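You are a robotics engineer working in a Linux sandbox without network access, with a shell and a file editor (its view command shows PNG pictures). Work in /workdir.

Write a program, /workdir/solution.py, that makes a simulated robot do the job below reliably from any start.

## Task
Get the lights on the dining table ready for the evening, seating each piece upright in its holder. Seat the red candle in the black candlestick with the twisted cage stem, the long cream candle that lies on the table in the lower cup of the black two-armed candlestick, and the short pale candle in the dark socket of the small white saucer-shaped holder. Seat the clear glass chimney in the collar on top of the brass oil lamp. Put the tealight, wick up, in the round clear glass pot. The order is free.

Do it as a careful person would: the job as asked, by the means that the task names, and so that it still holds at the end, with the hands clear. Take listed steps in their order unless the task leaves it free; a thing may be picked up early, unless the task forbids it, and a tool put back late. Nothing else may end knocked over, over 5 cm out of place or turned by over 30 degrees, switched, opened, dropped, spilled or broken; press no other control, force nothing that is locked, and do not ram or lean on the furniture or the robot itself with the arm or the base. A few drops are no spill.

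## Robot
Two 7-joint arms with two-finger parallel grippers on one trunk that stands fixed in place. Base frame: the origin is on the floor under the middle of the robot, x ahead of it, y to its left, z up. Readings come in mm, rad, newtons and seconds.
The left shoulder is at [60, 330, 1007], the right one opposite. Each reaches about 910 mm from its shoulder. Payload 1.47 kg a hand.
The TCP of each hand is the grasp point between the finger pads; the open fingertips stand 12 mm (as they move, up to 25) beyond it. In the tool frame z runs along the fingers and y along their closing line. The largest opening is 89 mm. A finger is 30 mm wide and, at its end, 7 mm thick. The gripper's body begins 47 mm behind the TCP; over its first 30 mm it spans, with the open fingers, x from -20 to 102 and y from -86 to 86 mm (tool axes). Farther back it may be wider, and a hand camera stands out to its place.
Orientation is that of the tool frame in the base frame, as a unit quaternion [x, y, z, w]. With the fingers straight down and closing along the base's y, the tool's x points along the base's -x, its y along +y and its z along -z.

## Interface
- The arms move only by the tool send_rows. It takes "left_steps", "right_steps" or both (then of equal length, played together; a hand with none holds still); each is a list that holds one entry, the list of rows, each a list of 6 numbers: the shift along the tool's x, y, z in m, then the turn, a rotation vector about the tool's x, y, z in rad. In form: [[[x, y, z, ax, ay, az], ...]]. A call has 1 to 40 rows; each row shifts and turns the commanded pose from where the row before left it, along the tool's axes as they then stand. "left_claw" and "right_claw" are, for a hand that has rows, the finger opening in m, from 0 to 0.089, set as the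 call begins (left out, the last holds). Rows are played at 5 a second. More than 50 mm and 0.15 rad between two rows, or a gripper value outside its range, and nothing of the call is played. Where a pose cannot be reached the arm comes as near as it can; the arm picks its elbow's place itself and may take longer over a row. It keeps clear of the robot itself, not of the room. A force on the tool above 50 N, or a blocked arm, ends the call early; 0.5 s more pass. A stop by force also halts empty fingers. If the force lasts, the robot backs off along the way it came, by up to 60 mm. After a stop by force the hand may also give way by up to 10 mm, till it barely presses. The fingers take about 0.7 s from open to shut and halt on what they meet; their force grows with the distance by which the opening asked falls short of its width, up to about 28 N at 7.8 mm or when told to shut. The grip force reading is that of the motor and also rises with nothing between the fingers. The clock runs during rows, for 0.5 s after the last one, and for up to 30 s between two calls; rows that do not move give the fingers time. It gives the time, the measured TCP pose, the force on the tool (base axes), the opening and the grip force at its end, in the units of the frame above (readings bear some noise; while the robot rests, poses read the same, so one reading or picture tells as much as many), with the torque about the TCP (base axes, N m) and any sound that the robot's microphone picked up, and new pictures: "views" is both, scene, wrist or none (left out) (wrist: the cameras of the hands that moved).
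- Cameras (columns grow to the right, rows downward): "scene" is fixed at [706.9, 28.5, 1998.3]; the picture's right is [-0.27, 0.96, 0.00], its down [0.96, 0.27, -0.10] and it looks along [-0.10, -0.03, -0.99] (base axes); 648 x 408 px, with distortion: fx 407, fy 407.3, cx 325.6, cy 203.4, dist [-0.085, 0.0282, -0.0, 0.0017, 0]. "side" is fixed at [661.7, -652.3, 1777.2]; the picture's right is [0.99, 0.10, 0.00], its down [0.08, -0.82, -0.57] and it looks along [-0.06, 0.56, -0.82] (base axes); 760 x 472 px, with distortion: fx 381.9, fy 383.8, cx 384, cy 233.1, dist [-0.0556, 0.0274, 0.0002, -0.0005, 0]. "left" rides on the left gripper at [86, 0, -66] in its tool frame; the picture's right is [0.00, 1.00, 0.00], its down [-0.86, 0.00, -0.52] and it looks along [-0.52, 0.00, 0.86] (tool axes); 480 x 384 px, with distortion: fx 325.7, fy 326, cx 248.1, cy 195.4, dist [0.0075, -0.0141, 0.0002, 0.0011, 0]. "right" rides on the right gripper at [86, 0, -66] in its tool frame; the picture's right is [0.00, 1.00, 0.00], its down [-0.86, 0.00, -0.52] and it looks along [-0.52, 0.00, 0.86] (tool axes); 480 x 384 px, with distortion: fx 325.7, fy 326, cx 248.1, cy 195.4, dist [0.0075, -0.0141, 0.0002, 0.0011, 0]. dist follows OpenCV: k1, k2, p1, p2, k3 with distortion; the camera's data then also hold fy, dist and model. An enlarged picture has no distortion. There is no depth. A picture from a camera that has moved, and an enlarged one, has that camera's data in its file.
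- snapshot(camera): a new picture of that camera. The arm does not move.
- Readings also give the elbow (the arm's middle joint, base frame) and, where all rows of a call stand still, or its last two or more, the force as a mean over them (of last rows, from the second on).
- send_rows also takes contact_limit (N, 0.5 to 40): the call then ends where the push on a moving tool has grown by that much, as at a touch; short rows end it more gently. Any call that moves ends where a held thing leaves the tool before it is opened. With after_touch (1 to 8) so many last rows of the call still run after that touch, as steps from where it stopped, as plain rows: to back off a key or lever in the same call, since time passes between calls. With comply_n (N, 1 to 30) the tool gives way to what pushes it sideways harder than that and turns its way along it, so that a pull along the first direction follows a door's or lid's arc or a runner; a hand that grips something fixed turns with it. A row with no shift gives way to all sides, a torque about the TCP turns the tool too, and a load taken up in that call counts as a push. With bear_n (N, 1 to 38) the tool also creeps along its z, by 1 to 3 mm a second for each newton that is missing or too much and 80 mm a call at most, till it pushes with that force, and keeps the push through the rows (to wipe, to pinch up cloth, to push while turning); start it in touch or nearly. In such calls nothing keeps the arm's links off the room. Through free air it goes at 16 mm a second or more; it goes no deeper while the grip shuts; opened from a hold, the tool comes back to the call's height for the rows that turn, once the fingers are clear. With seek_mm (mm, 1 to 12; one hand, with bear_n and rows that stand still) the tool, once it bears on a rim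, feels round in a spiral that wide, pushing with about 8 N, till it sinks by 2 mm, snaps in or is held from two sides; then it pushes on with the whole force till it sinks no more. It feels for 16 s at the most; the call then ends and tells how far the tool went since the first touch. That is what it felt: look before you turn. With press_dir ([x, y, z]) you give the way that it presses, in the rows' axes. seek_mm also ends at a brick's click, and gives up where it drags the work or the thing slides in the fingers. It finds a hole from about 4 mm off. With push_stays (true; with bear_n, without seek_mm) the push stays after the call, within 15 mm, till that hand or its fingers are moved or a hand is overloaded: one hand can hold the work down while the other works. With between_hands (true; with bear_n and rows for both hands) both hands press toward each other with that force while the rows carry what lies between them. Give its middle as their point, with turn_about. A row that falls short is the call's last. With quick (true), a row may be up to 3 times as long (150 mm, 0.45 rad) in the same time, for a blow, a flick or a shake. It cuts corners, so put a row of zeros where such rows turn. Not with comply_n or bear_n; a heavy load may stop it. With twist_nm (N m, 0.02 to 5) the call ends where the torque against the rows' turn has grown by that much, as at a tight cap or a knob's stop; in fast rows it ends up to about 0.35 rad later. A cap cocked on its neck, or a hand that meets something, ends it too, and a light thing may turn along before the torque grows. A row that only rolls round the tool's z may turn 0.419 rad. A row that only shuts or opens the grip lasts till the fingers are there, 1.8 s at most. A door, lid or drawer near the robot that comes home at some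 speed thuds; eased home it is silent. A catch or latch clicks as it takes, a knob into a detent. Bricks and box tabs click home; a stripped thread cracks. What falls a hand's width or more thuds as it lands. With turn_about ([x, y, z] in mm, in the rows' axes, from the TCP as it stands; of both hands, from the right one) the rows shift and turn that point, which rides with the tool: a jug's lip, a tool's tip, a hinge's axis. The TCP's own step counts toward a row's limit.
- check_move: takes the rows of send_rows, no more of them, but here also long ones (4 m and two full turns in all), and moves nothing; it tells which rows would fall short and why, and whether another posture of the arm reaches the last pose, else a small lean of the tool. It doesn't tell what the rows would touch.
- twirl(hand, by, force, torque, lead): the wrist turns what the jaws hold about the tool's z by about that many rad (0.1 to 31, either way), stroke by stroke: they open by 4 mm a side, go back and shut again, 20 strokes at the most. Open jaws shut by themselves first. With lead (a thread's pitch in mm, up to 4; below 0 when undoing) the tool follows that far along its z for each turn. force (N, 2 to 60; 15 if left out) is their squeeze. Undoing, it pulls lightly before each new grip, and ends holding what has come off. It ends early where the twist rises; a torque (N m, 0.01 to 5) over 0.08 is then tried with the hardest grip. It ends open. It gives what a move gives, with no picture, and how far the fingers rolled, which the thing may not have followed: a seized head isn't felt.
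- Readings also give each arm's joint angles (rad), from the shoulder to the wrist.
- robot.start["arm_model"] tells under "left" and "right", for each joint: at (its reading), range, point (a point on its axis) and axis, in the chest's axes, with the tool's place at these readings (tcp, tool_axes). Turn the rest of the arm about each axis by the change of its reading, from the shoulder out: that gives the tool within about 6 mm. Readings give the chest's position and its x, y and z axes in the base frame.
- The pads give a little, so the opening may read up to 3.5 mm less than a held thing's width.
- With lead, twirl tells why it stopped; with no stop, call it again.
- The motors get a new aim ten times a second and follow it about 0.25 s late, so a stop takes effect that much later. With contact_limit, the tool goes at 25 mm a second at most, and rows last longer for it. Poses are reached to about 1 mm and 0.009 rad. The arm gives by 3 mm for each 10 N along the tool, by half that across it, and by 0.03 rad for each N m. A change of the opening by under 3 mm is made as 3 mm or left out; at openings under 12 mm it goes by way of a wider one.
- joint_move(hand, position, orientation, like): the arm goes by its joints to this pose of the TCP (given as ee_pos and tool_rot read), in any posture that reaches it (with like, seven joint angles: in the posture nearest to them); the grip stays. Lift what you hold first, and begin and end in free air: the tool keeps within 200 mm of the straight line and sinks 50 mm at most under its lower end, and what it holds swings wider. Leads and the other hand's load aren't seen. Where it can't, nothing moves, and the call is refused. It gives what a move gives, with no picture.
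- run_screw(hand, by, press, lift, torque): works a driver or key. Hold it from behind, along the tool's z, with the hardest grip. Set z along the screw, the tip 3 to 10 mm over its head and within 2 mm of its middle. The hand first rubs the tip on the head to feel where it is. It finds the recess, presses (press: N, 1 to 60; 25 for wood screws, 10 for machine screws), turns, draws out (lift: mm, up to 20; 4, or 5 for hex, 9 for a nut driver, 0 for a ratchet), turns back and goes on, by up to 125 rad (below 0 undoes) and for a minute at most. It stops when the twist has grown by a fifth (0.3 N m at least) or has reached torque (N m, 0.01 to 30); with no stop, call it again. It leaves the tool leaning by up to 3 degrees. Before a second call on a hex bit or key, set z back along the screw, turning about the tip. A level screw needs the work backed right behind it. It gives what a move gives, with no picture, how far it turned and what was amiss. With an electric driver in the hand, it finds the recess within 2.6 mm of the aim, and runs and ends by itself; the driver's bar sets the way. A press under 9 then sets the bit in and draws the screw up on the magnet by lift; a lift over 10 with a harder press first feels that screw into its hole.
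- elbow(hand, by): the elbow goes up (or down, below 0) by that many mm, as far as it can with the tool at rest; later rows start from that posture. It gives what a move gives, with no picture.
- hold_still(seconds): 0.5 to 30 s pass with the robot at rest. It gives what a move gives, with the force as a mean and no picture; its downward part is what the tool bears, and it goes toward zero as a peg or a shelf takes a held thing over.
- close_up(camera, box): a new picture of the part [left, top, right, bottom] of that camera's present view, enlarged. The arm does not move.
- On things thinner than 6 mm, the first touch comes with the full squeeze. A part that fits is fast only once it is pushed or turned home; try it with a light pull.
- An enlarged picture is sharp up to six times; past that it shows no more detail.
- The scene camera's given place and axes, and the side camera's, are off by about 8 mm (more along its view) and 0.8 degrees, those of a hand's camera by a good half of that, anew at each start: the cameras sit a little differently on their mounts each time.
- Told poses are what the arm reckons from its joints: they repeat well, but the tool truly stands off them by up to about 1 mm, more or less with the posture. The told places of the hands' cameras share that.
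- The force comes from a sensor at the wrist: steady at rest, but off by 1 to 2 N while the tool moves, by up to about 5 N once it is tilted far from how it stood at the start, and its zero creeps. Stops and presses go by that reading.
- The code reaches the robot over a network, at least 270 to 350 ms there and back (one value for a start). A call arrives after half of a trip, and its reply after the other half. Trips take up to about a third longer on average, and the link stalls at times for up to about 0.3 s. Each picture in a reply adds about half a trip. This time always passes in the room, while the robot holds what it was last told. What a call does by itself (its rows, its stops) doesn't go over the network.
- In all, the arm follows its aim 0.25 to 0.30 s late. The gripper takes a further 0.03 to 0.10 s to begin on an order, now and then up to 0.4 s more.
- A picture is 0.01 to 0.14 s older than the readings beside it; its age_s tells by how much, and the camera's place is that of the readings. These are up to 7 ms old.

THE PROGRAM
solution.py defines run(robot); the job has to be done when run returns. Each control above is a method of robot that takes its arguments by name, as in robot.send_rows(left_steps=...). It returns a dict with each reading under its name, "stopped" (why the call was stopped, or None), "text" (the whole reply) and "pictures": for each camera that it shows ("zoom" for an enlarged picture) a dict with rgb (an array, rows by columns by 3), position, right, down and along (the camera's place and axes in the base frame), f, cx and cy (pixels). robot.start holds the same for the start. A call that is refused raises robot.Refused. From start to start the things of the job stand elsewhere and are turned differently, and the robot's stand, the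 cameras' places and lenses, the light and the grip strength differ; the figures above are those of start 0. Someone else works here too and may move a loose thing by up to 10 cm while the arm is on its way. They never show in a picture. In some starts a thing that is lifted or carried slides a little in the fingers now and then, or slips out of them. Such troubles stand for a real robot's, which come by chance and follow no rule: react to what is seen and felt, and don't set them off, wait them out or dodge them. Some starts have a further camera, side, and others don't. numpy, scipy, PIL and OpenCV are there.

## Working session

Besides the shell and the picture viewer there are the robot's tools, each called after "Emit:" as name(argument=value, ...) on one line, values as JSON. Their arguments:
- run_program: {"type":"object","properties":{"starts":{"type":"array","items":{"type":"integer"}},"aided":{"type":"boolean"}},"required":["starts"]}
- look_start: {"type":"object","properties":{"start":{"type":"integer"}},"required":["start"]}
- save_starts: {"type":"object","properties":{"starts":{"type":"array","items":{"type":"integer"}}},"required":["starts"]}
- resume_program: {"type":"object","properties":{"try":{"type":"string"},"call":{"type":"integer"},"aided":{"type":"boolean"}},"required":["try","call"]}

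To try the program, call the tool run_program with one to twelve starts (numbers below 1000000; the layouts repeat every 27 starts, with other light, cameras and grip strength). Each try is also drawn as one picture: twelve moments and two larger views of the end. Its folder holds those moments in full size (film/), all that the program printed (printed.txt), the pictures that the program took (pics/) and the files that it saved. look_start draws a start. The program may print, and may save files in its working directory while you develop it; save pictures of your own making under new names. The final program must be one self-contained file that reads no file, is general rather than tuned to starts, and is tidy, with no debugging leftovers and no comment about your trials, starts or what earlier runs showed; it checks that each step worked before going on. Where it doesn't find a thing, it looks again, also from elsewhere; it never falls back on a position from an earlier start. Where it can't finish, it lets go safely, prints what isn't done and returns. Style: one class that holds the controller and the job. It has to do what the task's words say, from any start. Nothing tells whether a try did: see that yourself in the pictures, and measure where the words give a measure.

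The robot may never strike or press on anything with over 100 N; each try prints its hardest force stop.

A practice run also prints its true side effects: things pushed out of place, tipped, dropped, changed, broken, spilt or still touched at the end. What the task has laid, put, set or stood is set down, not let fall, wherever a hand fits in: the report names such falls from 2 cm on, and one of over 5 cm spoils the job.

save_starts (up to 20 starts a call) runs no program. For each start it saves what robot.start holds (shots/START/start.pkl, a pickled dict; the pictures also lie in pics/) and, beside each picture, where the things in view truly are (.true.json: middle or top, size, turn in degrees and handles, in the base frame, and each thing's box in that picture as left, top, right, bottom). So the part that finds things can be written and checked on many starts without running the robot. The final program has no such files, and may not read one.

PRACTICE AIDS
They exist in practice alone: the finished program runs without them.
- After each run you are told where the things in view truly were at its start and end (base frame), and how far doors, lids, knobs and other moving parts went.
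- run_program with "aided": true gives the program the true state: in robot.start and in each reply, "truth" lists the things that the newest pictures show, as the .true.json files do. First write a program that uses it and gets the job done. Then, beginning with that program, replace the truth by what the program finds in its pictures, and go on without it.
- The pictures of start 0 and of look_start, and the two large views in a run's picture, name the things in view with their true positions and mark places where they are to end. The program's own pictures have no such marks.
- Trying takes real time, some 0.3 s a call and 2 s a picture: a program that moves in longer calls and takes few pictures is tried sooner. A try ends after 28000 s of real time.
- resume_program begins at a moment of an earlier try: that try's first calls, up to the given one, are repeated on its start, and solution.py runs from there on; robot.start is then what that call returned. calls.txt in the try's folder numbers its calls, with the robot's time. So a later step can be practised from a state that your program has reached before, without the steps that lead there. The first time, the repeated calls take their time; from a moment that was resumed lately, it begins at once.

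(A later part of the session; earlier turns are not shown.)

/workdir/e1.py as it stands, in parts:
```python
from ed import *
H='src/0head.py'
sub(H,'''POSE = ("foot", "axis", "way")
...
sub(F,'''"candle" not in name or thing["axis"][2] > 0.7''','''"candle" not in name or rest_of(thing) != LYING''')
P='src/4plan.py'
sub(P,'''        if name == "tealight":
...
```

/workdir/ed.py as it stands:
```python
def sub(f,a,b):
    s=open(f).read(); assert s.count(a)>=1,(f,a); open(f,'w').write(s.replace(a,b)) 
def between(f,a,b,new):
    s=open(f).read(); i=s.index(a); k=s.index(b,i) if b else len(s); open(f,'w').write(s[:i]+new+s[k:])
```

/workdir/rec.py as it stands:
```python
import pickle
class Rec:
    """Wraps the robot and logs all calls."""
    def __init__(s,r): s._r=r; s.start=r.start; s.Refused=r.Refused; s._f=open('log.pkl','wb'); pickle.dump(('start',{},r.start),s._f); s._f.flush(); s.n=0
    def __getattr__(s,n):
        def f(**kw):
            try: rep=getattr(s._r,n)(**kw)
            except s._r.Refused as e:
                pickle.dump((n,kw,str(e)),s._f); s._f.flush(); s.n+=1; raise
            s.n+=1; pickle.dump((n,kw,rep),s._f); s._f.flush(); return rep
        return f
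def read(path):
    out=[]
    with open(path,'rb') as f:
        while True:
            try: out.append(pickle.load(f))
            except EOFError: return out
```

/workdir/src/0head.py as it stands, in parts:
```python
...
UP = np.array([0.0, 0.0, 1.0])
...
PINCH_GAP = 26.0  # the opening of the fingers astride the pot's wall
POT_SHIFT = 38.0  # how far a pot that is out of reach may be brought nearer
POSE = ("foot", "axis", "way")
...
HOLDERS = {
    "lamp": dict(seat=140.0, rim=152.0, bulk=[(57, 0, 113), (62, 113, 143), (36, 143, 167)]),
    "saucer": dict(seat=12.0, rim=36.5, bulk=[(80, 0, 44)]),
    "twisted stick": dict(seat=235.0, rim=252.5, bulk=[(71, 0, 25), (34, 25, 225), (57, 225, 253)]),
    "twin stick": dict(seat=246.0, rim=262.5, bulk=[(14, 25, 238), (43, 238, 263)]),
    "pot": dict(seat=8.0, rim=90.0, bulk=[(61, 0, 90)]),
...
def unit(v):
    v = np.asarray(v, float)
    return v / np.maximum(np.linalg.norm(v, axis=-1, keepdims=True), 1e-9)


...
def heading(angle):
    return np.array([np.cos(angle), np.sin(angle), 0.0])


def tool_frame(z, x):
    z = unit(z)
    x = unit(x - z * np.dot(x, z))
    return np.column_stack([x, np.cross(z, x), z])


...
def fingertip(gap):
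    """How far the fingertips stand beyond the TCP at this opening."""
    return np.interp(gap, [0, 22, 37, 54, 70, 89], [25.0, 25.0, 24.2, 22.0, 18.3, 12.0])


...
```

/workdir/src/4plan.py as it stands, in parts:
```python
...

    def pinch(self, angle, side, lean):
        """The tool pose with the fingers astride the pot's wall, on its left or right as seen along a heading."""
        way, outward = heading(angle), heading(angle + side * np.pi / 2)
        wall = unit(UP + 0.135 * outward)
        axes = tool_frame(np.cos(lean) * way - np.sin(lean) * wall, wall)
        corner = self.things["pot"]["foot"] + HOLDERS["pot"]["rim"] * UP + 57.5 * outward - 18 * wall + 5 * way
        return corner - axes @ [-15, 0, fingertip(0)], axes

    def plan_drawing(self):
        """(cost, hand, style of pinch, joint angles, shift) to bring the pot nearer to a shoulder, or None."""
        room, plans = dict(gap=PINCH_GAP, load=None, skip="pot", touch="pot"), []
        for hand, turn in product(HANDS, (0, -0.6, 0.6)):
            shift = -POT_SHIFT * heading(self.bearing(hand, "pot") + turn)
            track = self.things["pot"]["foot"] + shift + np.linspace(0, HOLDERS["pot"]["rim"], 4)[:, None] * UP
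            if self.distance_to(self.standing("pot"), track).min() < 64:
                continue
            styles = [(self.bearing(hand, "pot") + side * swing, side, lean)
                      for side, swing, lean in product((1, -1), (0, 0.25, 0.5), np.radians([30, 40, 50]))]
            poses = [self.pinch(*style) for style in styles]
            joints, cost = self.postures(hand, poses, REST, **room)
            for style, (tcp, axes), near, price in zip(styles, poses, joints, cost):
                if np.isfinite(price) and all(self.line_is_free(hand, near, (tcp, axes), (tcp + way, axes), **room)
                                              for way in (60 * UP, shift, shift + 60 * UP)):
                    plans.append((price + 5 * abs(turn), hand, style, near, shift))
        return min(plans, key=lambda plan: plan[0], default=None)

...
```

```bash
cd /workdir && cat dev.py && cat stub.py && cat build.py && cat ed.py && cat t29.py && ls runs | tail -30
```

```text
import sys,time,traceback,pickle
from core import *
from rec import Rec
from off import NAMES
np.set_printoptions(precision=2,suppress=True,linewidth=200)
class Dev(TableLights):
    tru={}; t0=0
    def call(s,control,**kw):
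        if not hasattr(s,'sf'): s.sf=open('states.pkl','wb')
        pickle.dump((s.robot.n+1,pickle.dumps({k:getattr(s,k) for k in ('things','held','mounts','bias','table','table_edge','seated','setbacks','doubted','handled')})),s.sf); s.sf.flush()
        r=super().call(control,**kw)
        if r.get('stopped'): s.pr('  stopped',control,r['stopped'][:75])
        if r.get('sound') or 'sound' in r['text'].lower(): s.pr('  SOUND',[l for l in r['text'].split('\n') if 'sound' in l.lower()])
        for t in r.get('truth') or []:
            n=NAMES.get(t['name'],t['name']); p=np.array(t.get('top',t.get('centre',[0,0,0])),float)
            if n=='spare candle': n='red candle' if np.linalg.norm(p-s.mid('red candle'))<np.linalg.norm(p-s.mid('cream candle')) else 'cream candle'
            if n not in CLEAR or (n=='pot' and 'top' not in t): continue
            if n in s.tru and n in s.things and n in s.standing() and s.state['t']>s.t0+.5 and np.linalg.norm(s.tru[n][0]-p)>4: s.pr('  TRUTH moved',n,s.tru[n][0],p,t.get('tilt',0),t.get('yaw',0))
            s.tru[n]=(p,t.get('tilt',0),t.get('yaw',0))
        return r
    def mid(s,n):
        for h,l in s.held.items():
            if l and l['name']==n: return s.middle(n,s.carried(h))
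        if n in s.things: return s.middle(n,s.things[n])
        return s.tru[n][0] if n in s.tru else np.array([0 if n=='red candle' else 1300,0,0])
    def dump(s,tag,views):
        from rp import draw
        T={**s.things,**{l['name']:s.carried(h) for h,l in s.held.items() if l}}
        cv2.imwrite(f'{tag}{s.robot.n:03}.jpg',np.hstack([draw(s,v,T) for v in views]))
    def pr(s,*a): print(f"[{s.robot.n} {s.state['t']:.0f}s]",*a,flush=True,file=s.out)
    out=None
    def step(s,name):
        try: return super().step(name)
        except RuntimeError as e: s.pr('!!',name,e); raise
    def err(s,n):
        if n not in s.tru or n not in s.things: return ''
        return (s.mid(n)+(HOLDERS[n]['seat']*UP if n in HOLDERS else 0)-s.tru[n][0]).round(1),s.tru[n][1]
    def relocate(s,n,views,hand=None):
        r=super().relocate(n,views,hand); s.pr(' relocate',n,r,np.array(s.refine(n,s.things[n],views,hand)[:2]),s.err(n)); return r
    def take(s,name,hand,style,joints):
        s.pr('take',name,hand,np.degrees(style[0]).round(),style[1],np.degrees(style[2]).round(),joints); r=super().take(name,hand,style,joints); s.pr(' took',r,s.gap(hand)); return r
    def measure(s,hand,views):
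        r=super().measure(hand,views); n=s.held[hand]['name']; res,sc,sh,sl,shift=s.debug
        s.pr(' measure',r,np.array([q[0] for q in res]),round(sh,2),sl[:3],shift,'| off',s.carried(hand)['foot']-s.seat_of(n),'err',*s.err(n),s.err(PIECES[n]['holder'])[0]); return r
    def lower(s,hand):
        r=super().lower(hand); s.pr(' lower',round(r,1),s.state[hand+'_contact_force']); return r
    def find_in_holder(s,n,views,hand=None):
        s.debug=None; r=super().find_in_holder(n,views,hand)
        if s.debug and (r or hand): sc,seen,t=s.debug; s.pr(' in_holder',n,bool(r),round(sc,2),round(seen,1),t['foot']-s.seat_of(n),t['axis'][:2],s.tru.get(n))
        return r
    def lay_down(s,hand): s.pr('lay down',hand); super().lay_down(hand)
    def look_around(s,w):
        super().look_around(w); s.t0=s.t0 or s.state['t']; s.pr('looked',round(s.table,1),s.table_edge,'missing',s.doubted)
    def plan_direct(s,*a):
        r=super().plan_direct(*a); s.pr('direct',a[0],r and (round(r[0],2),r[1])); return r
    def plan_relay(s,*a):
        r=super().plan_relay(*a); s.pr('relay',r and (round(r[0],2),r[1])); return r
def run(robot):
    Dev.tru={}; Dev.out=open('dev.txt','w'); Dev(Rec(robot)).run()

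class Flip(Dev):
    """Turns the tealight upside down, forgets it, and then does the tealight's part of the job."""
    blind=False
    def relocate(s,n,views,hand=None): return False if s.blind else super().relocate(n,views,hand)
    def watch(s,views):
        if not s.blind: super().watch(views)
    def release(s,hand,thing):
        s.pr(' release at',s.middle('tealight',s.carried(hand)),s.carried(hand)['axis'],s.tru.get('tealight')); super().release(hand,thing); s.pr(' released',s.middle('tealight',thing),s.tru.get('tealight'))
    def run(s):
        s.look_around(CLEAR); s.blind=True
        t=s.things['tealight']; s.things['tealight']=dict(t,foot=t['foot']+15*UP,axis=-UP)
        for _ in range(2): s.attempt(s.step,'tealight')
        s.blind=False; s.things.pop('tealight'); s.doubted.add('tealight'); s.pr('---- flipped',s.tru['tealight'])
        for _ in range(8):
            if 'tealight' not in s.seated: s.attempt(s.step,'tealight')
        s.let_go(); print(s.seated,s.tru['tealight'])
class Tea(Dev):
    """Only the tealight's part of the job."""
    def shift(s,hand,legs,*a,**k):
        r=super().shift(hand,legs,*a,**k)
        if 'pot' in s.handled and not s.held[hand] and 'tealight' not in s.handled: s.pr('   shift',s.gap(hand),s.state[hand+'_contact_force'],s.tru.get('pot'))
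        return r
    def release(s,hand,thing):
        s.pr(' release, true',s.tru.get('tealight')); super().release(hand,thing)
    def run(s):
        s.look_around(CLEAR)
        for _ in range(12):
            if 'tealight' not in s.seated: s.attempt(s.step,'tealight')
        s.let_go(); print(s.seated)
class Pinch(Dev):
    def pinch(self, angle, side, lean, ahead=5, deep=18):
        way, outward = heading(angle), heading(angle + side * np.pi / 2)
        wall = unit(UP + 0.135 * outward)
        axes = tool_frame(np.cos(lean) * way - np.sin(lean) * wall, wall)
        corner = self.things["pot"]["foot"] + HOLDERS["pot"]["rim"] * UP + 57.5 * outward - deep * wall + ahead * way
        return corner - axes @ [-15, 0, fingertip(0)], axes
    def run(s):
        s.look_around(CLEAR); h='right'; s.set_fingers(h,PINCH_GAP); rng=np.random.default_rng(int(s.tru['pot'][0][1])%100)
        for lean,deep,ahead in [(30,18,5),(30,18,12),(30,18,18),(30,12,5),(30,12,12),(40,14,0),(40,14,6),(40,14,12)]:
          for side in (1,-1,1):
            p0,_,y0=s.tru['pot']; s.things['pot']['foot'][:2]=p0[:2]
            st=(s.bearing(h,'pot')+side*rng.uniform(0,.5),side,np.radians(lean),ahead,deep); tcp,axes=s.pinch(*st)
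            j,c=s.postures(h,[(tcp,axes)],REST,gap=26,load=None,skip='pot',touch='pot')
            if not np.isfinite(c[0]): s.pr('no',st); continue
            try:
                s.travel_to(h,(tcp+60*UP,axes),j[0]); s.glide_freely(h,(tcp,axes),row=5); s.photograph('scene'); s.set_fingers(h,0); s.photograph('scene')
                p1,tl,y1=s.tru['pot']; way=heading(st[0]); out=heading(st[0]+side*np.pi/2)
                s.pr(f"lean {lean} deep {deep} ahead {ahead} side {side:2} facet {(np.degrees(st[0])+side*90-y0)%90:3.0f} -> along {(p1-p0)@way:5.1f} out {(p1-p0)@out:5.1f} up {(p1-p0)[2]} yaw {side*((y1-y0+180)%360-180):4.0f} tilt {tl} gap {s.gap(h)}")
                s.set_fingers(h,PINCH_GAP); s.shift(h,[(60*UP,12)]); s.photograph('scene')
            except RuntimeError as e: s.pr(e); s.shift(h,[(60*UP,12)])
class Tea40(Tea):
    def grasp_styles(s,n,t): return super().grasp_styles(n,t)[-1:]
def run(robot):
    Dev.tru={}; Dev.out=open('dev.txt','w'); globals()[open('/workdir/mode.txt').read().strip()](Rec(robot)).run()
import sys; sys.path.insert(0,'/workdir')
from dev import run
import glob
text=''.join(open(f).read() for f in sorted(glob.glob('/workdir/src/*.py')))
open('/workdir/core.py','w').write(text)
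open('/workdir/final.py','w').write(''.join(l for l in text.splitlines(True) if 'self.debug' not in l))
def sub(f,a,b):
    s=open(f).read(); assert s.count(a)>=1,(f,a); open(f,'w').write(s.replace(a,b)) 
def between(f,a,b,new):
    s=open(f).read(); i=s.index(a); k=s.index(b,i) if b else len(s); open(f,'w').write(s[:i]+new+s[k:])
from off import *
np.set_printoptions(precision=1,suppress=True,linewidth=200)
def prep(i):
    j=job(i); j.table_edge=j.things['lamp']['foot'][0]-232
    for t in j.things.values(): t.setdefault('way',UP)
    for n in list(PIECES)[:4]: j.things[n]=dict(foot=j.seat_of(n),axis=UP.copy(),way=UP)
    return j
def say(j,tag):
    t=time.time(); n='tealight'; sh=j.arms['right']['point'][0]; d=lambda m:round(np.linalg.norm((j.things[m]['foot']-sh)[:2]))
    p=j.plan_direct(n,j.things[n]); r=None if p else j.plan_relay(n,j.things[n]); o=f"{tag} pot {d('pot')} tea {d(n)} "+(f"direct {p[0]:.1f} {p[1]} {np.degrees(p[2][0]):.0f}" if p else f"relay {r[0]:.1f}" if r else 'none')
    if not(p or r):
        q=j.plan_drawing()
        if q:
            j.things['pot']['foot']=j.things['pot']['foot']+q[4]; p=j.plan_direct(n,j.things[n]); r=None if p else j.plan_relay(n,j.things[n])
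            o+=f" | draw {q[0]:.1f} {np.degrees(q[2][0]):.0f} {q[2][1]} {np.degrees(q[2][2]):.0f} {q[4]} -> "+(f"direct {p[0]:.1f} {np.degrees(p[2][0]):.0f}" if p else f"relay {r[0]:.1f}" if r else 'none')
        else: o+=' | no draw'
    print(o,f"{time.time()-t:.0f}s",flush=True)
if sys.argv[1]=='a':
    for i in range(27): say(prep(i),i)
else:
    for i in (15,2,13,22):
      for dist in (870,880,890,905,920,930):
        j=prep(i); sh=j.arms['right']['point'][0]; f=j.things['pot']['foot']; f[:2]=sh[:2]+unit((f-sh)[:2])*dist; say(j,i)
023_start100
023_start101
023_start102
023_start103
023_start104
023_start105
023_start106
023_start107
023_start108
023_start109
023_start110
023_start111
024_start112
024_start113
024_start114
024_start115
024_start116
024_start117
024_start118
024_start119
024_start120
024_start121
024_start122
024_start123
025_start123
026_start123
026_start42
026_start69
027_start22
027_start25
```

```bash
cd /workdir && cat src/3c_find.py
```

```text
    # ---------------------------------------------------------------- outlines

    @staticmethod
    def edge_points(name):
        """A table of the points that may lie on a thing's outline.

        Columns: radius, height, angle, the slopes of the faces below and above, how many of those two must
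        face the camera, the offset of the part, and its kind. A row with -1 faces lies on a side, and its
        angle tells which.
        """
        rows, flat = [], 30.0

        def add_ring(kind, radius, height, below, above, faces, offset=0):
            count = int(np.clip(radius, 14, 48))
            rows.extend((radius, height, 2 * np.pi * (k + 0.5) / count, below, above, faces, offset, kind)
                        for k in range(count))

        for kind, profile, offset in (part for part in SHAPES[name] if part[0] is not None):
            slopes = [(r1 - r0) / (z1 - z0) for (r0, z0), (r1, z1) in zip(profile, profile[1:])]
            for (radius, height), below, above in zip(profile, [flat] + slopes, slopes + [-flat]):
                if below > above:
                    add_ring(kind, radius, height, below, above, 1, offset)
            for a, b, slope in zip(profile, profile[1:], slopes):
                count = int((b[1] - a[1]) / 6)
                rows.extend((*(np.array(a) + (k + 0.5) / count * np.subtract(b, a)), side, slope, slope, -1,
                             offset, kind) for k in range(count) for side in (1, -1))
        for rim in RIMS.get(name, []):
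            add_ring(*rim)
        return np.array(rows)

    @staticmethod
    def outline(view, edges, feet, axes, ways):
        """For rows of poses: each edge point, its outward direction across the view, and whether it is an edge."""
        radius, height, angle, below, above, faces, offset = edges[:, :7].T
        axis = axes[:, None]
        base = feet[:, None] + offset[:, None] * ways[:, None]
        to_camera = view["at"] - base
        level = (to_camera * axis).sum(2)
        to_camera = to_camera - level[..., None] * axis
        distance = np.linalg.norm(to_camera, axis=2) + 1e-6
        toward = to_camera / distance[..., None]
        beside = np.cross(axis, toward)
        level = level - height
        graze = (radius + below * level) / distance
        side = faces < 0
        angle = np.where(side, angle * np.arccos(graze.clip(-1, 1)), angle)
        cos, sin = np.cos(angle)[..., None], np.sin(angle)[..., None]
        radial = cos * toward + sin * beside
        points = base + height[:, None] * axis + radius[:, None] * radial
        facing = sum(distance * cos[..., 0] - radius - slope * level > 0 for slope in (below, above))
        rise = sum(slope / np.hypot(1, slope) for slope in (below, above)) * (faces == 1)
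        spread = sum(1 / np.hypot(1, slope) for slope in (below, above))
        tangent = np.where(side[:, None], axis + below[:, None] * radial, cos * beside - sin * toward)
        across = unit(np.cross(tangent, points - view["at"]))
        across *= np.sign((across * (spread[:, None] * radial - rise[:, None] * axis)).sum(2, keepdims=True))
        valid = np.where(side, np.abs(graze) < 0.98, facing == faces)
        if np.any(edges[:, 7] == THICK_GLASS):
            girth, waist = edges[radius.argmax(), :2]
            part = (height - waist) / np.where(np.abs(level) < 1, 1, -level)
            crossing = (1 - part[..., None]) * radius[:, None] * radial + (part * distance)[..., None] * toward
            valid &= (edges[:, 7] == THROUGH_GLASS) | (radius == girth) | (np.linalg.norm(crossing, axis=2) > girth)
        return points, across, valid

    def carried(self, hand, pose=None):
        """A hand's load as a thing in the base frame."""
        (tcp, axes), load = pose or self.pose(hand), self.held[hand]
        return dict(foot=tcp + axes @ load["foot"], axis=axes @ load["axis"], way=UP)

    def usable(self, view, name, at=None, behind=None):
        """The part of a view that is not taken up by the robot or by another thing, nearer than a point if given."""
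        taken = view["hidden"].copy()
        depth = np.inf if at is None else np.linalg.norm(at - view["at"]) + 30
        for other, thing in {**self.things, **view["loads"]}.items():
            if other in (name, behind, "pot", "chimney"):
                continue
            frame = tool_frame(thing["axis"], thing["axis"][[1, 2, 0]] + [0.3, 0, 0])
            for _, profile, offset in SHAPES[other]:
                rings = np.vstack([self.ring(16) * (radius + 1.5) + height * UP for radius, height in profile])
                points = thing["foot"] + offset * thing["way"] + rings @ frame.T
                if np.linalg.norm(points - view["at"], axis=1).min() < depth:
                    self.paint(view, taken, points)
        return 1 - taken.astype(np.float32)

    @staticmethod
    def evidence(inside, step, kinds):
        """How well the colours inside edges, and their steps from outside, agree with these kinds of edge."""
        agreement = (step * STEPS[kinds.astype(int)]).sum(-1)
        if np.any(kinds >= GLASS):
            tinted = np.maximum(np.abs(step[..., 0] - step[..., 1]) / 0.16, np.abs(step[..., 0]) / 0.8)
            return agreement * (3 - 2 * tinted).clip(0, 1)
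        if np.any(kinds == WAX):
            pale = np.minimum((inside[..., 1] - inside[..., 0] + 0.24) / 0.1, (inside[..., 1] - 4) / 0.3)
            return agreement + pale.clip(0, 1) * np.maximum(4 * np.linalg.norm(step, axis=-1) - agreement, 0)
        if np.any(kinds == METAL):
            return agreement * np.where(kinds == METAL, (3 - 4 * step[..., 1]).clip(0, 1), 1)
        if np.any(kinds == BRASS):
            return np.where(kinds == BRASS, 2.5 * np.linalg.norm(step, axis=-1), agreement)
        return agreement

    def score(self, views, masks, edges, feet, axes, ways, width):
        """For rows of poses, how clearly the views show this outline (1 at best), and how many outlines they see."""
        total, count, full = np.zeros((3, len(feet)))
        for view, mask in zip(views, masks):
            ends = self.project(view, feet + axes * np.percentile(edges[:, 1], [0, 50, 100])[:, None, None])
            near = np.flatnonzero((np.abs(ends / mask.shape[::-1] - 0.5) < 0.7).all(2).any(0))
            for part in np.array_split(near, len(near) // 2000 + 1) if len(near) else []:
                points, across, valid = self.outline(view, edges, feet[part], axes[part], ways[part])
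                inner, outer = (self.project(view, points + sign * width * across) for sign in (-1, 1))
                seen = valid & (self.sample(mask, inner) + self.sample(mask, outer) > 1.99)
                inside, outside = self.sample(view["log"], inner), self.sample(view["log"], outer)
                total[part] += (self.evidence(inside, inside - outside, edges[:, 7]).clip(-1, 1) * seen).sum(1)
                count[part] += seen.sum(1)
                full[part] = np.maximum(full[part], valid.sum(1))
        return total / np.maximum(count, 0.45 * full * len(views) ** 0.5 + 1), count / np.maximum(full, 1)

    def nearest_edges(self, view, pixels, normals, kinds, reach):
        """The clearest edge along each normal within reach, and its strength."""
        offsets = np.arange(-reach - 1.5, reach + 1.6, 0.5)
        profile = self.sample(view["rgb"], pixels[:, None] + offsets[:, None] * normals[:, None]) + 6
        level = np.sqrt(profile.min(1, keepdims=True) * profile.max(1, keepdims=True))
        strength = self.evidence(np.log(profile[:, :-4]), (profile[:, :-4] - profile[:, 4:]) / level, kinds[:, None])
        offsets = offsets[2:-2]
        peaks = (strength[:, 1:-1] >= strength[:, :-2]) & (strength[:, 1:-1] >= strength[:, 2:])
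        best = (peaks * (np.tanh(strength / 2) * np.exp(-0.5 * (offsets / reach) ** 2))[:, 1:-1]).argmax(1) + 1
        before, peak, after = (strength[np.arange(len(best)), best + k] for k in (-1, 0, 1))
        shift = offsets[best] + 0.25 * ((after - before) / np.maximum(2 * peak - before - after, 1e-6)).clip(-1, 1)
        return pixels + shift[:, None] * normals, np.where((peak >= before) & (peak >= after), peak, 0)

    def fit(self, views, parts, spread, hand=None, reaches=(5, 2.5, 1.2, 1.2)):
        """Adjust poses to the edges in the views, in the frame of this hand's camera if a hand is named.

        Each part is (edge table, masks, build), where build turns a vector of adjustments, each expected
        within its spread, into (foot, axis, way, swell). Each view may also be a little out of place.
        Gives the adjustments, for each part the share of its outline that was found, and the views put right.
        """
        count = len(spread)
        slack = [0.25 if view["camera"] == hand else 2.5 if hand else 0.8 for view in views]
        spread = np.r_[spread, np.repeat(slack, 3)]

        def trace(k, edges, build, x):
            foot, axis, way, swell = build(x[:count] * spread[:count])
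            foot = foot + slack[k] * x[count + 3 * k:count + 3 * k + 3]
            swollen = edges + np.eye(edges.shape[1])[0] * swell
            points, across, valid = self.outline(views[k], swollen, foot[None], axis[None], way[None])
            pixels = self.project(views[k], points[0])
            return pixels, self.project(views[k], points[0] + across[0]) - pixels, valid[0]

        x, shares = np.zeros(len(spread)), np.zeros(len(parts))
        for reach in reaches:
            errors, slopes, owners, expected = [], [], [], np.ones(len(parts))
            for (p, (edges, masks, build)), k in product(enumerate(parts), range(len(views))):
                pixels, normals, valid = trace(k, edges, build, x)
                valid &= self.sample(masks[k], pixels + normals) + self.sample(masks[k], pixels - normals) > 1.99
                if valid.sum() < 6:
                    continue
                expected[p] += valid.sum()
                scale, normals = np.median(np.linalg.norm(normals[valid], axis=1)), unit(normals)
                found, strength = self.nearest_edges(views[k], pixels, normals, edges[:, 7], max(2, reach * scale))
                valid &= strength > 0.2
                weights = normals * np.sqrt(strength.clip(0, 1))[:, None] / np.hypot(0.4, 0.3 * scale)
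                rows = np.zeros((len(pixels), len(x)))
                for i in (*range(count), *range(count + 3 * k, count + 3 * k + 3)):
                    moved = trace(k, edges, build, x + 1e-3 * np.eye(len(x))[i])[0]
                    rows[:, i] = ((moved - pixels) * weights).sum(1) / 1e-3
                errors.append(((pixels - found) * weights).sum(1)[valid])
                slopes.append(rows[valid])
                owners += [p] * valid.sum()
            if len(owners) < 10:
                return np.zeros(count), np.zeros(len(parts)), views
            errors, slopes, change = np.concatenate(errors), np.vstack(slopes), np.zeros(len(x))
            for loose in np.geomspace(1.5 * reach, 1, 8):
                weight = 0.3 / (1 + ((errors + slopes @ change) / loose) ** 2)
                change = -np.linalg.solve(slopes.T * weight @ slopes + np.eye(len(x)), slopes.T * weight @ errors + x)
            x = x + change
            shares = np.bincount(owners, np.abs(errors + slopes @ change) < 2, len(parts)) / expected
        x = x * spread
        return x[:count], shares, [dict(view, at=view["at"] - shift)
                                   for view, shift in zip(views, x[count:].reshape(-1, 3))]

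    # ---------------------------------------------------------------- finding things

    @staticmethod
    def resting(name, places, angles, rest):
        """Feet, axes and directions of a thing that rests with its middle over these table points."""
        ways = np.column_stack([np.cos(angles), np.sin(angles), 0 * angles])
        half = PIECES.get(name, {}).get("length", 0) / 2
        height, slope = PIECES[name]["lying"] if rest == LYING else (half, rest)
        axes = unit(ways * (rest == LYING) + slope * UP)
        return places + height * UP - half * axes, axes, ways

    @staticmethod
    def middle(name, thing):
        return thing["foot"] + PIECES.get(name, {}).get("length", 0) / 2 * thing["axis"]

    def search(self, name, views, low, high, rest):
        """The best-looking place of a thing on the table within a rectangle: (score, thing)."""
        edges, masks, lying = self.resting_edges(name, rest), [self.usable(view, name) for view in views], rest == LYING

        def rate(places, angles, edges, width):
            return self.score(views, masks, edges, *self.resting(name, places, angles, rest), width)[0]

        places = self.table_points(np.maximum(low, (self.table_edge, -2000)), high, 6).reshape(-1, 3)
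        for other in self.things:
            for x, y, radius, bottom, _ in self.cylinders(other) if other != name else []:
                if bottom < self.table + 5:
                    apart = radius if name == "tealight" else min(radius, 50) + 4
                    places = places[np.hypot(places[:, 0] - x, places[:, 1] - y) > apart]
        if not len(places):
            return 0.0, None
        angles = np.zeros(len(places))
        if lying or name == "twin stick":
            core, period = edges[edges[:, 6] == 0], np.pi if "candle" in name else 2 * np.pi
            if lying:
                core = core[np.abs(core[:, 1] - PIECES[name]["length"] / 2) < 40][::3]
            tried = np.arange(0, period, np.pi / 14) if lying else [0]
            first = np.max([rate(places, angles + angle, core, 4) for angle in tried], 0)
            places = places[np.argsort(-first)[:150 if lying else 40]]
            turns = np.arange(0, period, np.pi / 36)
            places, angles = np.repeat(places, len(turns), 0), np.tile(turns, len(places))
        scores = rate(places, angles, edges[::3] if len(edges) > 60 else edges, 4)
        picks = []
        for _ in range(6):
            picks.append(scores.argmax())
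            scores[np.linalg.norm(places - places[picks[-1]], axis=1) < 15] = -1
        steps = np.arange(-4.5, 5, 1.5)
        nudges = np.array(list(product(steps, steps, (-0.03, 0, 0.03) if lying else (0,))))
        places = (places[picks][:, None] + nudges * [1, 1, 0]).reshape(-1, 3)
        angles = (angles[picks][:, None] + nudges[:, 2]).ravel()
        scores = rate(places, angles, edges, 2)
        best = scores.argmax()
        return scores[best], dict(zip(POSE, (part[best] for part in self.resting(name, places, angles, rest))))

    def nudged(self, name, thing, shift, turn):
        """A thing shifted, and turned about its middle."""
        axis, way = thing["axis"] @ turned(turn).T, thing["way"] @ turned(turn).T
        return dict(foot=self.middle(name, thing) + shift - self.middle(name, dict(foot=0, axis=axis)),
                    axis=axis, way=way)

    def refine(self, name, thing, views, hand=None, loose=False):
        """A thing's pose adjusted to the views, flat on the table unless loose: (score, outlines seen, thing)."""
        def build(x):
            return *self.nudged(name, thing, x[:3], x[3:6]).values(), x[6]

        masks = [self.usable(view, name, thing["foot"]) for view in views]
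        spread = [6, 6, 4, 0.08, 0.08, 0.08, 0.2] if loose else [6, 6, 1, 1e-5, 1e-5, 0.06, 0.2]
        x, _, views = self.fit(views, [(self.visible_edges(name, thing), masks, build)], spread, hand)
        rating = self.rate(name, self.nudged(name, thing, x[:3], x[3:6]), views)
        if not loose:
            x[2:5] = 0
        return *rating, self.nudged(name, thing, x[:3], x[3:6])

    def in_holder(self, name, thing):
        """Whether a piece's foot is within the rim of its holder."""
        holder = PIECES.get(name, {}).get("holder")
        if holder not in self.things:
            return False
        offset = thing["foot"] - self.things[holder]["foot"]
        return (np.hypot(*offset[:2]) < (45 if holder == "pot" else 10)
                and HOLDERS[holder]["seat"] - 8 < offset[2] < HOLDERS[holder]["rim"])

    def resting_edges(self, name, rest):
        """A thing's edge table. The tealight's upright faces mirror the table, so its edges depend on how it rests."""
        edges = self.edges[name]
        return edges[np.isin(edges[:, 7], (GREY, MIRROR)) == (rest == LYING)] if name == "tealight" else edges

    def raised_edges(self, name):
        """The edge table of a long piece that is not seen against the table."""
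        edges = self.edges[name].copy()
        edges[edges[:, 7] == PALE, 7] = WAX
        return edges

    def visible_edges(self, name, thing):
        """A thing's edge table without what its holder hides."""
        if name == "tealight" or not self.in_holder(name, thing):
            return self.resting_edges(name, rest_of(thing))
        return self.raised_edges(name)[self.edges[name][:, 1] > 25]

    def rate(self, name, thing, views):
        """How clearly the views show a thing in this pose, and how many of its outlines they see."""
        masks = [self.usable(view, name, thing["foot"]) for view in views]
        return np.ravel(self.score(views, masks, self.visible_edges(name, thing),
                                   *(thing[key][None] for key in POSE), 2))

    def wick_contrast(self, name, end, outward, views):
        """How clearly the views show a thin line that stands out from this end of a candle."""
        contrasts = [0.0]
        for view in views:
            across = unit(np.cross(outward, view["at"] - end))
            points = end + np.arange(2, 6.1, 0.5)[:, None, None] * outward + np.arange(-5, 5.1, 0.5)[:, None] * across
            pixels = self.project(view, points)
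            if self.sample(self.usable(view, name, end), pixels).min() > 0.99:
                shade = self.sample(view["log"], pixels)
                left, right = shade[:, 6:-6] - shade[:, :-12], shade[:, 6:-6] - shade[:, 12:]
                ridge = np.maximum(np.minimum(left, right), np.minimum(-left, -right))
                contrasts.append(np.median(ridge, 0).max())
        return np.mean(sorted(contrasts)[-2:])

    def wick_forward(self, name, thing, views):
        """The candle with its axis toward its wick, or None where the views do not tell."""
        top = thing["foot"] + PIECES[name]["length"] * thing["axis"]
        ahead = self.wick_contrast(name, top, thing["axis"], views)
        behind = self.wick_contrast(name, thing["foot"], -thing["axis"], views)
        if abs(ahead - behind) < 0.06 + 0.5 * min(ahead, behind):
            return None
        return thing if ahead > behind else dict(foot=top, axis=-thing["axis"], way=-thing["way"])

    def find(self, name, views, around=None, hand=None):
        """Look for a thing on the table, everywhere or around a point: (score, thing), or (0, None)."""
        low, high = (self.table_edge, -600), (self.table_edge + 500, 560)
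        if around is not None:
            low, high = around[:2] - 125, around[:2] + 125
        found = [(0.0, None)]
        for rest in PIECES.get(name, {}).get("rests", (STANDING,)):
            score, thing = self.search(name, views, low, high, rest)
            if score > CLEAR[name]:
                found.append(self.refine(name, thing, views, hand)[::2])
                if found[-1][0] > CLEAR[name] + 0.15:
                    break
        return max((pair for pair in found if pair[0] > CLEAR[name] or not pair[1]), key=lambda pair: pair[0])

    def put(self, name, thing):
        """Note a thing's pose; a piece that is seated in it goes along."""
        for piece in self.seated:
            if PIECES[piece]["holder"] == name and name in self.things:
                self.things[piece]["foot"] = self.things[piece]["foot"] + thing["foot"] - self.things[name]["foot"]
        self.things[name] = thing
        self.doubted.discard(name)

    def relocate(self, name, views, hand=None):
        """Bring a thing's pose up to date; gives whether it has been moved."""
        old = self.things[name]
        score, seen, thing = self.refine(name, old, views, hand, loose=self.off_table(name, old))
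        if score < 0.9 or "candle" in name:
            other_score, other = self.find(name, views, self.middle(name, old), hand)
            apart = other and np.linalg.norm(self.middle(name, other) - self.middle(name, old)) > 16
            if other_score > score + (0.08 if apart else 0.25):
                score, thing = other_score, self.orient(name, other, views)
        if thing is None or score < 0.22 * min(seen, 1):
            if all(view["camera"] != "scene" for view in views):
                return self.relocate(name, views + self.overview(), hand)
            self.doubted.add(name)
            raise RuntimeError(f"the {name} is no longer where it was")
        self.put(name, thing)
        return (np.linalg.norm(thing["foot"] - old["foot"]) > 8
                or np.linalg.norm(thing["axis"] - old["axis"]) > 0.12)

    def off_table(self, name, thing):
        """Whether a piece rests on something else than the bare table."""
        if name not in PIECES:
            return False
        height = PIECES[name]["lying"][0] if rest_of(thing) == LYING else PIECES[name]["length"] / 2
        return abs(self.middle(name, thing)[2] - self.table - height) > 3

    def orient(self, name, thing, views):
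        """A lying candle with its axis toward its wick, with a closer look if need be; None if that fails."""
        if not thing or "candle" not in name or rest_of(thing) != LYING:
            return thing
        ends = [thing["foot"] + along * thing["axis"] + corner
                for along in (0, PIECES[name]["length"]) for corner in 25 * self.ring(4)]
        return (self.wick_forward(name, thing, views)
                or self.wick_forward(name, thing, [self.photograph("scene", ends)]))
```

```bash
cd /workdir && for d in runs/026_*; do echo == $d; cat $d/dev.txt | cut -c1-220; done
```

```text
== runs/026_start123
[30 49s] looked 759.5 516.0 missing set()
[32 49s] direct tealight None
[32 49s] direct tealight None
[32 49s] relay None
[38 93s]  relocate pot False [0.59 0.71] (array([-0.3,  0.8, -0.5]), 0)
[40 101s]   TRUTH moved pot [ 947. -209.  768.] [ 931. -215.  770.] 0 -22.0
[41 105s]   TRUTH moved pot [ 931. -215.  770.] [ 893. -219.  774.] 0 -22.0
[41 105s]    shift 3.6 [-0.6, 2.4, -2.4] (array([ 893., -219.,  774.]), 0, -22.0)
[42 106s]   TRUTH moved pot [ 893. -219.  774.] [ 893. -218.  769.] 0 -22.0
[42 106s]    shift 3.6 [-0.7, 2.5, -0.9] (array([ 893., -218.,  769.]), 0, -22.0)
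[44 111s]    shift 26.0 [-0.4, 2.3, 0.0] (array([ 892., -217.,  768.]), 0, -25.0)
[47 111s] !! tealight the pot is no longer where it was
[48 117s]    shift 26.0 [-0.5, 2.2, 0.0] (array([ 892., -217.,  768.]), 0, -25.0)
[77 165s] looked 759.5 516.0 missing set()
[79 165s] direct tealight (np.float64(3.24), 'right')
[79 165s] take tealight right 52.0 5 -15.0 [-0.06  0.52 -0.07  2.28  0.18 -0.32 -0.04]
[84 178s]  relocate tealight False [0.98 1.53] (array([-0.2, -0.4, -0. ]), 0)
[85 183s]   TRUTH moved tealight [ 646. -440.  767.] [ 593. -426.  767.] 0 6.0
[85 183s]    shift 53.5 [-0.3, 0.1, 2.1] (array([ 892., -217.,  768.]), 0, -25.0)
[86 183s]  relocate tealight True [0.99 0.53] (array([ 4.3,  0.1, -0. ]), 0)
[86 183s]  took False 53.5
[90 188s] direct tealight (np.float64(3.28), 'right')
[90 188s] take tealight right 52.0 5 -15.0 [-0.03  0.43 -0.09  2.46  0.15 -0.41  0.  ]
[96 195s]  relocate tealight False [0.98 1.53] (array([ 0. ,  0.4, -0. ]), 0)
[97 200s]    shift 53.5 [-0.5, 0.5, 2.5] (array([ 892., -217.,  768.]), 0, -25.0)
[98 200s]  relocate tealight False [1. 1.] (array([ 0.4, -0.2, -0. ]), 0)
[99 202s]    shift 53.5 [-0.6, 0.0, 2.1] (array([ 892., -217.,  768.]), 0, -25.0)
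[100 204s]    shift 53.5 [-0.8, 0.4, 2.2] (array([ 892., -217.,  768.]), 0, -25.0)
[102 208s]  took True 36.3
[107 212s]  relocate pot False [0.79 1.28] (array([-0.2,  1.2, -0.5]), 0)
[109 217s]  relocate pot False [0.73 0.39] (array([-1.1,  0.8, -0.5]), 0)
[111 225s]   stopped send_rows stopped in row 23 (right hand): the force on the tool changed by as much as
[111 225s]  lower 33.7 [0.2, 0.3, 1.9]
[112 226s]  release, true (array([ 901., -216.,  812.]), 0, 29.0)
[113 228s]   TRUTH moved tealight [ 901. -216.  812.] [ 900. -213.  775.] 0 27.0
[117 231s]  in_holder tealight True 1.0 1.0 [ 8.72  3.27 -1.12] [-0.01 -0.  ] (array([ 900., -213.,  775.]), 0, 27.0)
== runs/026_start42
[30 49s] looked 759.9 516.0 missing set()
[32 49s] direct tealight None
[32 49s] direct tealight None
[32 49s] relay None
[38 94s]  relocate pot False [0.61 0.63] (array([ 1.9,  0.1, -0.1]), 0)
[40 103s]   TRUTH moved pot [ 947. -209.  768.] [ 934. -216.  770.] 0 -20.0
[41 106s]   TRUTH moved pot [ 934. -216.  770.] [ 894. -217.  772.] 0 -21.0
[41 106s]    shift 4.1 [0.1, -0.1, -2.5] (array([ 894., -217.,  772.]), 0, -21.0)
[42 108s]    shift 4.1 [0.6, 0.6, 0.5] (array([ 894., -217.,  768.]), 0, -21.0)
[44 113s]    shift 25.9 [0.1, -0.3, -0.2] (array([ 894., -217.,  768.]), 0, -21.0)
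[47 113s]  relocate pot True [0.5  0.55] (array([-0.9,  2.7, -0.1]), 0)
[50 118s] direct tealight (np.float64(3.37), 'right')
[50 118s] take tealight right 52.0 5 -15.0 [-0.06  0.52 -0.07  2.27  0.18 -0.32 -0.04]
[55 125s]  relocate tealight False [1.   1.35] (array([ 1.9, -0.9,  0.4]), 0)
[56 129s]    shift 54.0 [0.1, -0.3, 0.3] (array([ 894., -217.,  768.]), 0, -21.0)
[57 129s]  relocate tealight False [1. 1.] (array([ 2. , -1.1,  0.4]), 0)
[58 132s]    shift 54.0 [-0.1, 0.0, 0.5] (array([ 894., -217.,  768.]), 0, -21.0)
[59 134s]    shift 54.0 [-0.1, -0.5, 0.3] (array([ 894., -217.,  768.]), 0, -21.0)
[61 138s]  took True 36.3
[66 142s]  relocate pot False [0.73 1.75] (array([ 2.3,  1. , -0.1]), 0)
[68 147s]  relocate pot False [0.67 0.39] (array([ 1.5,  0.9, -0.1]), 0)
[70 155s]   stopped send_rows stopped in row 23 (right hand): the force on the tool changed by as much as
[70 155s]  lower 34.2 [0.6, -0.4, 0.7]
[71 157s]  release, true (array([ 904., -214.,  811.]), 1, 29.0)
[72 159s]   TRUTH moved tealight [ 904. -214.  811.] [ 902. -210.  775.] 0 28.0
[76 162s]  in_holder tealight True 1.0 1.0 [8.45 5.6  1.13] [0.01 0.02] (array([ 902., -210.,  775.]), 0, 28.0)
== runs/026_start69
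[30 51s] looked 761.6 518.0 missing set()
[32 51s] direct tealight None
[32 51s] direct tealight None
[32 51s] relay None
[38 94s]  relocate pot False [0.68 1.9 ] (array([1.4, 1. , 1.6]), 0)
[40 103s]   TRUTH moved pot [ 947. -209.  768.] [ 948. -213.  769.] 0 -7.0
[41 106s]   TRUTH moved pot [ 948. -213.  769.] [ 911. -218.  774.] 0 -7.0
[41 106s]    shift 2.9 [-0.3, 1.1, -2.6] (array([ 911., -218.,  774.]), 0, -7.0)
[42 108s]   TRUTH moved pot [ 911. -218.  774.] [ 912. -219.  768.] 0 -7.0
[42 108s]    shift 2.9 [-0.7, 0.5, -2.4] (array([ 912., -219.,  768.]), 0, -7.0)
[44 113s]    shift 25.9 [-0.7, 0.6, 0.0] (array([ 912., -220.,  768.]), 0, -7.0)
[47 113s]  relocate pot False [0.64 1.86] (array([1.3, 1.5, 1.6]), 0)
[51 120s] direct tealight (np.float64(4.37), 'right')
[51 120s] take tealight right 44.0 7 -15.0 [-0.13  0.57  0.01  2.33  0.21 -0.57 -0.08]
[57 129s]  relocate tealight False [0.98 1.82] (array([0.3, 1.4, 2.1]), 0)
[58 134s]    shift 54.0 [-0.5, 0.3, -0.2] (array([ 912., -220.,  768.]), 0, -7.0)
[59 134s]  relocate tealight False [1. 1.] (array([ 0.7, -0.4,  2.1]), 0)
[60 137s]    shift 54.0 [-0.3, 0.3, -0.1] (array([ 912., -220.,  768.]), 0, -7.0)
[61 139s]    shift 54.0 [-0.4, 0.4, -0.2] (array([ 912., -220.,  768.]), 0, -7.0)
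[63 143s]  took True 36.4
[68 147s]  relocate pot False [0.68 2.07] (array([1.2, 1.9, 1.6]), 0)
[70 154s]  relocate pot False [0.74 0.51] (array([1.1, 1.6, 1.6]), 0)
[72 162s]   stopped send_rows stopped in row 22 (right hand): the force on the tool changed by as much as
[72 162s]  lower 36.6 [-0.6, 0.8, 0.9]
[73 163s]  release, true (array([ 922., -218.,  813.]), 1, 21.0)
[74 165s]   TRUTH moved tealight [ 922. -218.  813.] [ 921. -217.  775.] 0 15.0
[78 168s]  in_holder tealight True 0.92 2.9 [ 9.05  2.98 -1.94] [ 0.01 -0.05] (array([ 921., -217.,  775.]), 0, 15.0)
```

```bash
cd /workdir && python3 - <<'E'
from ed import *
sub('src/0head.py','POT_SHIFT = 38.0','POT_SHIFT = 33.0')
between('src/4plan.py','    def pinch(self','    def plan_drawing','''    def pinch(self, angle, side, lean):
        """The tool pose with the fingers astride the pot's wall, on its left or right as seen along a heading.

        The part of the pads that is below the rim is centred on the wall's bulge, so that the pot does not roll.
        """
        way, outward = heading(angle), heading(angle + side * np.pi / 2)
        wall = unit(UP + 0.135 * outward)
        axes = tool_frame(np.cos(lean) * way - np.sin(lean) * wall, wall)
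        rim = self.things["pot"]["foot"] + HOLDERS["pot"]["rim"] * UP + 57.5 * outward
        return rim + 18 * (way / np.tan(2 * lean) - wall) - axes @ [-15, 0, fingertip(0)], axes

''')
E
python3 build.py && echo Tea > mode.txt && cmp solution.py stub.py; (python3 t29.py b > a.txt 2>&1 &) ; sleep 1; echo ok
```

```text
ok
```

Emit:
run_program(starts=[123,42,69,96,15], aided=true)

```text
start 123: the program ran to its end; ended at 163 s after 78 calls; force stops 0; side effects: none; picture: runs/028_start123/film.png
truly, at the start (base frame, mm): spare candle middle [580.0, -120.0, 770.0], turned -180.0 degrees; twisted candlestick socket top [860.0, 200.0, 995.0], turned -180.0 degrees; spare candle middle [660.0, -200.0, 770.0], turned -180.0 degrees; twin candlestick low socket top [834.0, 18.0, 1006.0], turned 180.0 degrees; candle middle [590.0, 245.0, 770.0], turned -180.0 degrees; chamberstick socket top [710.0, 140.0, 772.0], turned 120.0 degrees; lamp chimney middle [588.0, 71.0, 845.0], turned -171.0 degrees; lamp gallery top [740.0, -100.0, 900.0], turned 180.0 degrees; tealight middle [646.0, -440.0, 767.0], turned 7.0 degrees; glass pot top [947.0, -209.0, 768.0], turned -4.0 degrees
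truly, at the end (base frame, mm): spare candle middle [580.0, -120.0, 770.0], turned -180.0 degrees; twisted candlestick socket top [860.0, 200.0, 995.0], turned -180.0 degrees; spare candle middle [660.0, -200.0, 770.0], turned -180.0 degrees; twin candlestick low socket top [834.0, 18.0, 1006.0], turned 180.0 degrees; candle middle [590.0, 245.0, 770.0], turned -180.0 degrees; chamberstick socket top [710.0, 140.0, 772.0], turned 120.0 degrees; lamp chimney middle [588.0, 71.0, 845.0], turned -171.0 degrees; lamp gallery top [740.0, -100.0, 900.0], turned 180.0 degrees; tealight middle [918.0, -209.0, 775.0], turned 17.0 degrees; glass pot top [910.0, -212.0, 768.0], turned -7.0 degrees
truly, parts that move: lamp wick wheel turns from 0 (shut) to 90 (open) degrees: 0 at the start, 0 to 0 on the way, 0 at the end
{'tealight'}

start 42: the program ran to its end; ended at 165 s after 78 calls; force stops 0; side effects: none; picture: runs/028_start42/film.png
truly, at the start (base frame, mm): spare candle middle [580.0, -120.0, 770.0], turned 180.0 degrees; twisted candlestick socket top [860.0, 200.0, 995.0], turned 180.0 degrees; spare candle middle [660.0, -200.0, 770.0], turned 180.0 degrees; twin candlestick low socket top [834.0, 18.0, 1006.0], turned 180.0 degrees; candle middle [590.0, 245.0, 770.0], turned 180.0 degrees; chamberstick socket top [710.0, 140.0, 772.0], turned 120.0 degrees; lamp chimney middle [588.0, 71.0, 845.0], turned -171.0 degrees; lamp gallery top [740.0, -100.0, 900.0], turned 180.0 degrees; tealight middle [646.0, -440.0, 767.0], turned 7.0 degrees; glass pot top [947.0, -209.0, 768.0], turned -5.0 degrees
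truly, at the end (base frame, mm): spare candle middle [580.0, -120.0, 770.0], turned 180.0 degrees; twisted candlestick socket top [860.0, 200.0, 995.0], turned 180.0 degrees; spare candle middle [660.0, -200.0, 770.0], turned 180.0 degrees; twin candlestick low socket top [834.0, 18.0, 1006.0], turned 180.0 degrees; candle middle [590.0, 245.0, 770.0], turned 180.0 degrees; chamberstick socket top [710.0, 140.0, 772.0], turned 120.0 degrees; lamp chimney middle [588.0, 71.0, 845.0], turned -171.0 degrees; lamp gallery top [740.0, -100.0, 900.0], turned 180.0 degrees; tealight middle [918.0, -208.0, 775.0], turned 20.0 degrees; glass pot top [909.0, -214.0, 768.0], turned -9.0 degrees
truly, parts that move: lamp wick wheel turns from 0 (shut) to 90 (open) degrees: 0 at the start, 0 to 0 on the way, 0 at the end
{'tealight'}

start 69: the program ran to its end; ended at 175 s after 78 calls; force stops 0; side effects: none; picture: runs/028_start69/film.png
truly, at the start (base frame, mm): spare candle middle [580.0, -120.0, 770.0], turned 180.0 degrees; twisted candlestick socket top [860.0, 200.0, 995.0], turned 180.0 degrees; spare candle middle [660.0, -200.0, 770.0], turned 180.0 degrees; twin candlestick low socket top [834.0, 18.0, 1006.0], turned 180.0 degrees; candle middle [590.0, 245.0, 770.0], turned 180.0 degrees; chamberstick socket top [710.0, 140.0, 772.0], turned 120.0 degrees; lamp chimney middle [588.0, 71.0, 845.0], turned -171.0 degrees; lamp gallery top [740.0, -100.0, 900.0], turned 180.0 degrees; tealight middle [646.0, -440.0, 767.0], turned 7.0 degrees; glass pot top [947.0, -209.0, 768.0], turned -5.0 degrees
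truly, at the end (base frame, mm): spare candle middle [580.0, -120.0, 770.0], turned 180.0 degrees; twisted candlestick socket top [860.0, 200.0, 995.0], turned 180.0 degrees; spare candle middle [660.0, -200.0, 770.0], turned 180.0 degrees; twin candlestick low socket top [834.0, 18.0, 1006.0], turned 180.0 degrees; candle middle [590.0, 245.0, 770.0], turned 180.0 degrees; chamberstick socket top [710.0, 140.0, 772.0], turned 120.0 degrees; lamp chimney middle [588.0, 71.0, 845.0], turned -171.0 degrees; lamp gallery top [740.0, -100.0, 900.0], turned 180.0 degrees; tealight middle [914.0, -212.0, 775.0], turned 29.0 degrees; glass pot top [905.0, -214.0, 768.0], turned -23.0 degrees
truly, parts that move: lamp wick wheel turns from 0 (shut) to 90 (open) degrees: 0 at the start, 0 to 0 on the way, 0 at the end
{'tealight'}

start 96: the program ran to its end; ended at 169 s after 78 calls; force stops 0; side effects: none; picture: runs/028_start96/film.png
truly, at the start (base frame, mm): spare candle middle [580.0, -120.0, 770.0], turned 180.0 degrees; twisted candlestick socket top [860.0, 200.0, 995.0], turned 180.0 degrees; spare candle middle [660.0, -200.0, 770.0], turned 180.0 degrees; twin candlestick low socket top [834.0, 18.0, 1006.0], turned 180.0 degrees; candle middle [590.0, 245.0, 770.0], turned 180.0 degrees; chamberstick socket top [710.0, 140.0, 772.0], turned 120.0 degrees; lamp chimney middle [588.0, 71.0, 845.0], turned -171.0 degrees; lamp gallery top [740.0, -100.0, 900.0], turned 180.0 degrees; tealight middle [646.0, -440.0, 767.0], turned 7.0 degrees; glass pot top [947.0, -209.0, 768.0], turned -5.0 degrees
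truly, at the end (base frame, mm): spare candle middle [580.0, -120.0, 770.0], turned 180.0 degrees; twisted candlestick socket top [860.0, 200.0, 995.0], turned 180.0 degrees; spare candle middle [660.0, -200.0, 770.0], turned 180.0 degrees; twin candlestick low socket top [834.0, 18.0, 1006.0], turned 180.0 degrees; candle middle [590.0, 245.0, 770.0], turned 180.0 degrees; chamberstick socket top [710.0, 140.0, 772.0], turned 120.0 degrees; lamp chimney middle [588.0, 71.0, 845.0], turned -171.0 degrees; lamp gallery top [740.0, -100.0, 900.0], turned 180.0 degrees; tealight middle [918.0, -213.0, 775.0], turned 29.0 degrees; glass pot top [911.0, -213.0, 768.0], turned -7.0 degrees
truly, parts that move: lamp wick wheel turns from 0 (shut) to 90 (open) degrees: 0 at the start, 0 to 0 on the way, 0 at the end
{'tealight'}

start 15: the program ran to its end; ended at 171 s after 78 calls; force stops 0; side effects: none; picture: runs/028_start15/film.png
truly, at the start (base frame, mm): spare candle middle [580.0, -120.0, 770.0], turned 180.0 degrees; twisted candlestick socket top [860.0, 200.0, 995.0], turned 180.0 degrees; spare candle middle [660.0, -200.0, 770.0], turned 180.0 degrees; twin candlestick low socket top [834.0, 18.0, 1006.0], turned 180.0 degrees; candle middle [590.0, 245.0, 770.0], turned 180.0 degrees; chamberstick socket top [710.0, 140.0, 772.0], turned 120.0 degrees; lamp chimney middle [588.0, 71.0, 845.0], turned -171.0 degrees; lamp gallery top [740.0, -100.0, 900.0], turned 180.0 degrees; tealight middle [646.0, -440.0, 767.0], turned 7.0 degrees; glass pot top [947.0, -209.0, 768.0], turned -5.0 degrees
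truly, at the end (base frame, mm): spare candle middle [580.0, -120.0, 770.0], turned 180.0 degrees; twisted candlestick socket top [860.0, 200.0, 995.0], turned 180.0 degrees; spare candle middle [660.0, -200.0, 770.0], turned 180.0 degrees; twin candlestick low socket top [834.0, 18.0, 1006.0], turned 180.0 degrees; candle middle [590.0, 245.0, 770.0], turned 180.0 degrees; chamberstick socket top [710.0, 140.0, 772.0], turned 120.0 degrees; lamp chimney middle [588.0, 71.0, 845.0], turned -171.0 degrees; lamp gallery top [740.0, -100.0, 900.0], turned 180.0 degrees; tealight middle [918.0, -213.0, 775.0], turned 26.0 degrees; glass pot top [910.0, -214.0, 768.0], turned -9.0 degrees
truly, parts that move: lamp wick wheel turns from 0 (shut) to 90 (open) degrees: 0 at the start, 0 to 0 on the way, 0 at the end
{'tealight'}
```

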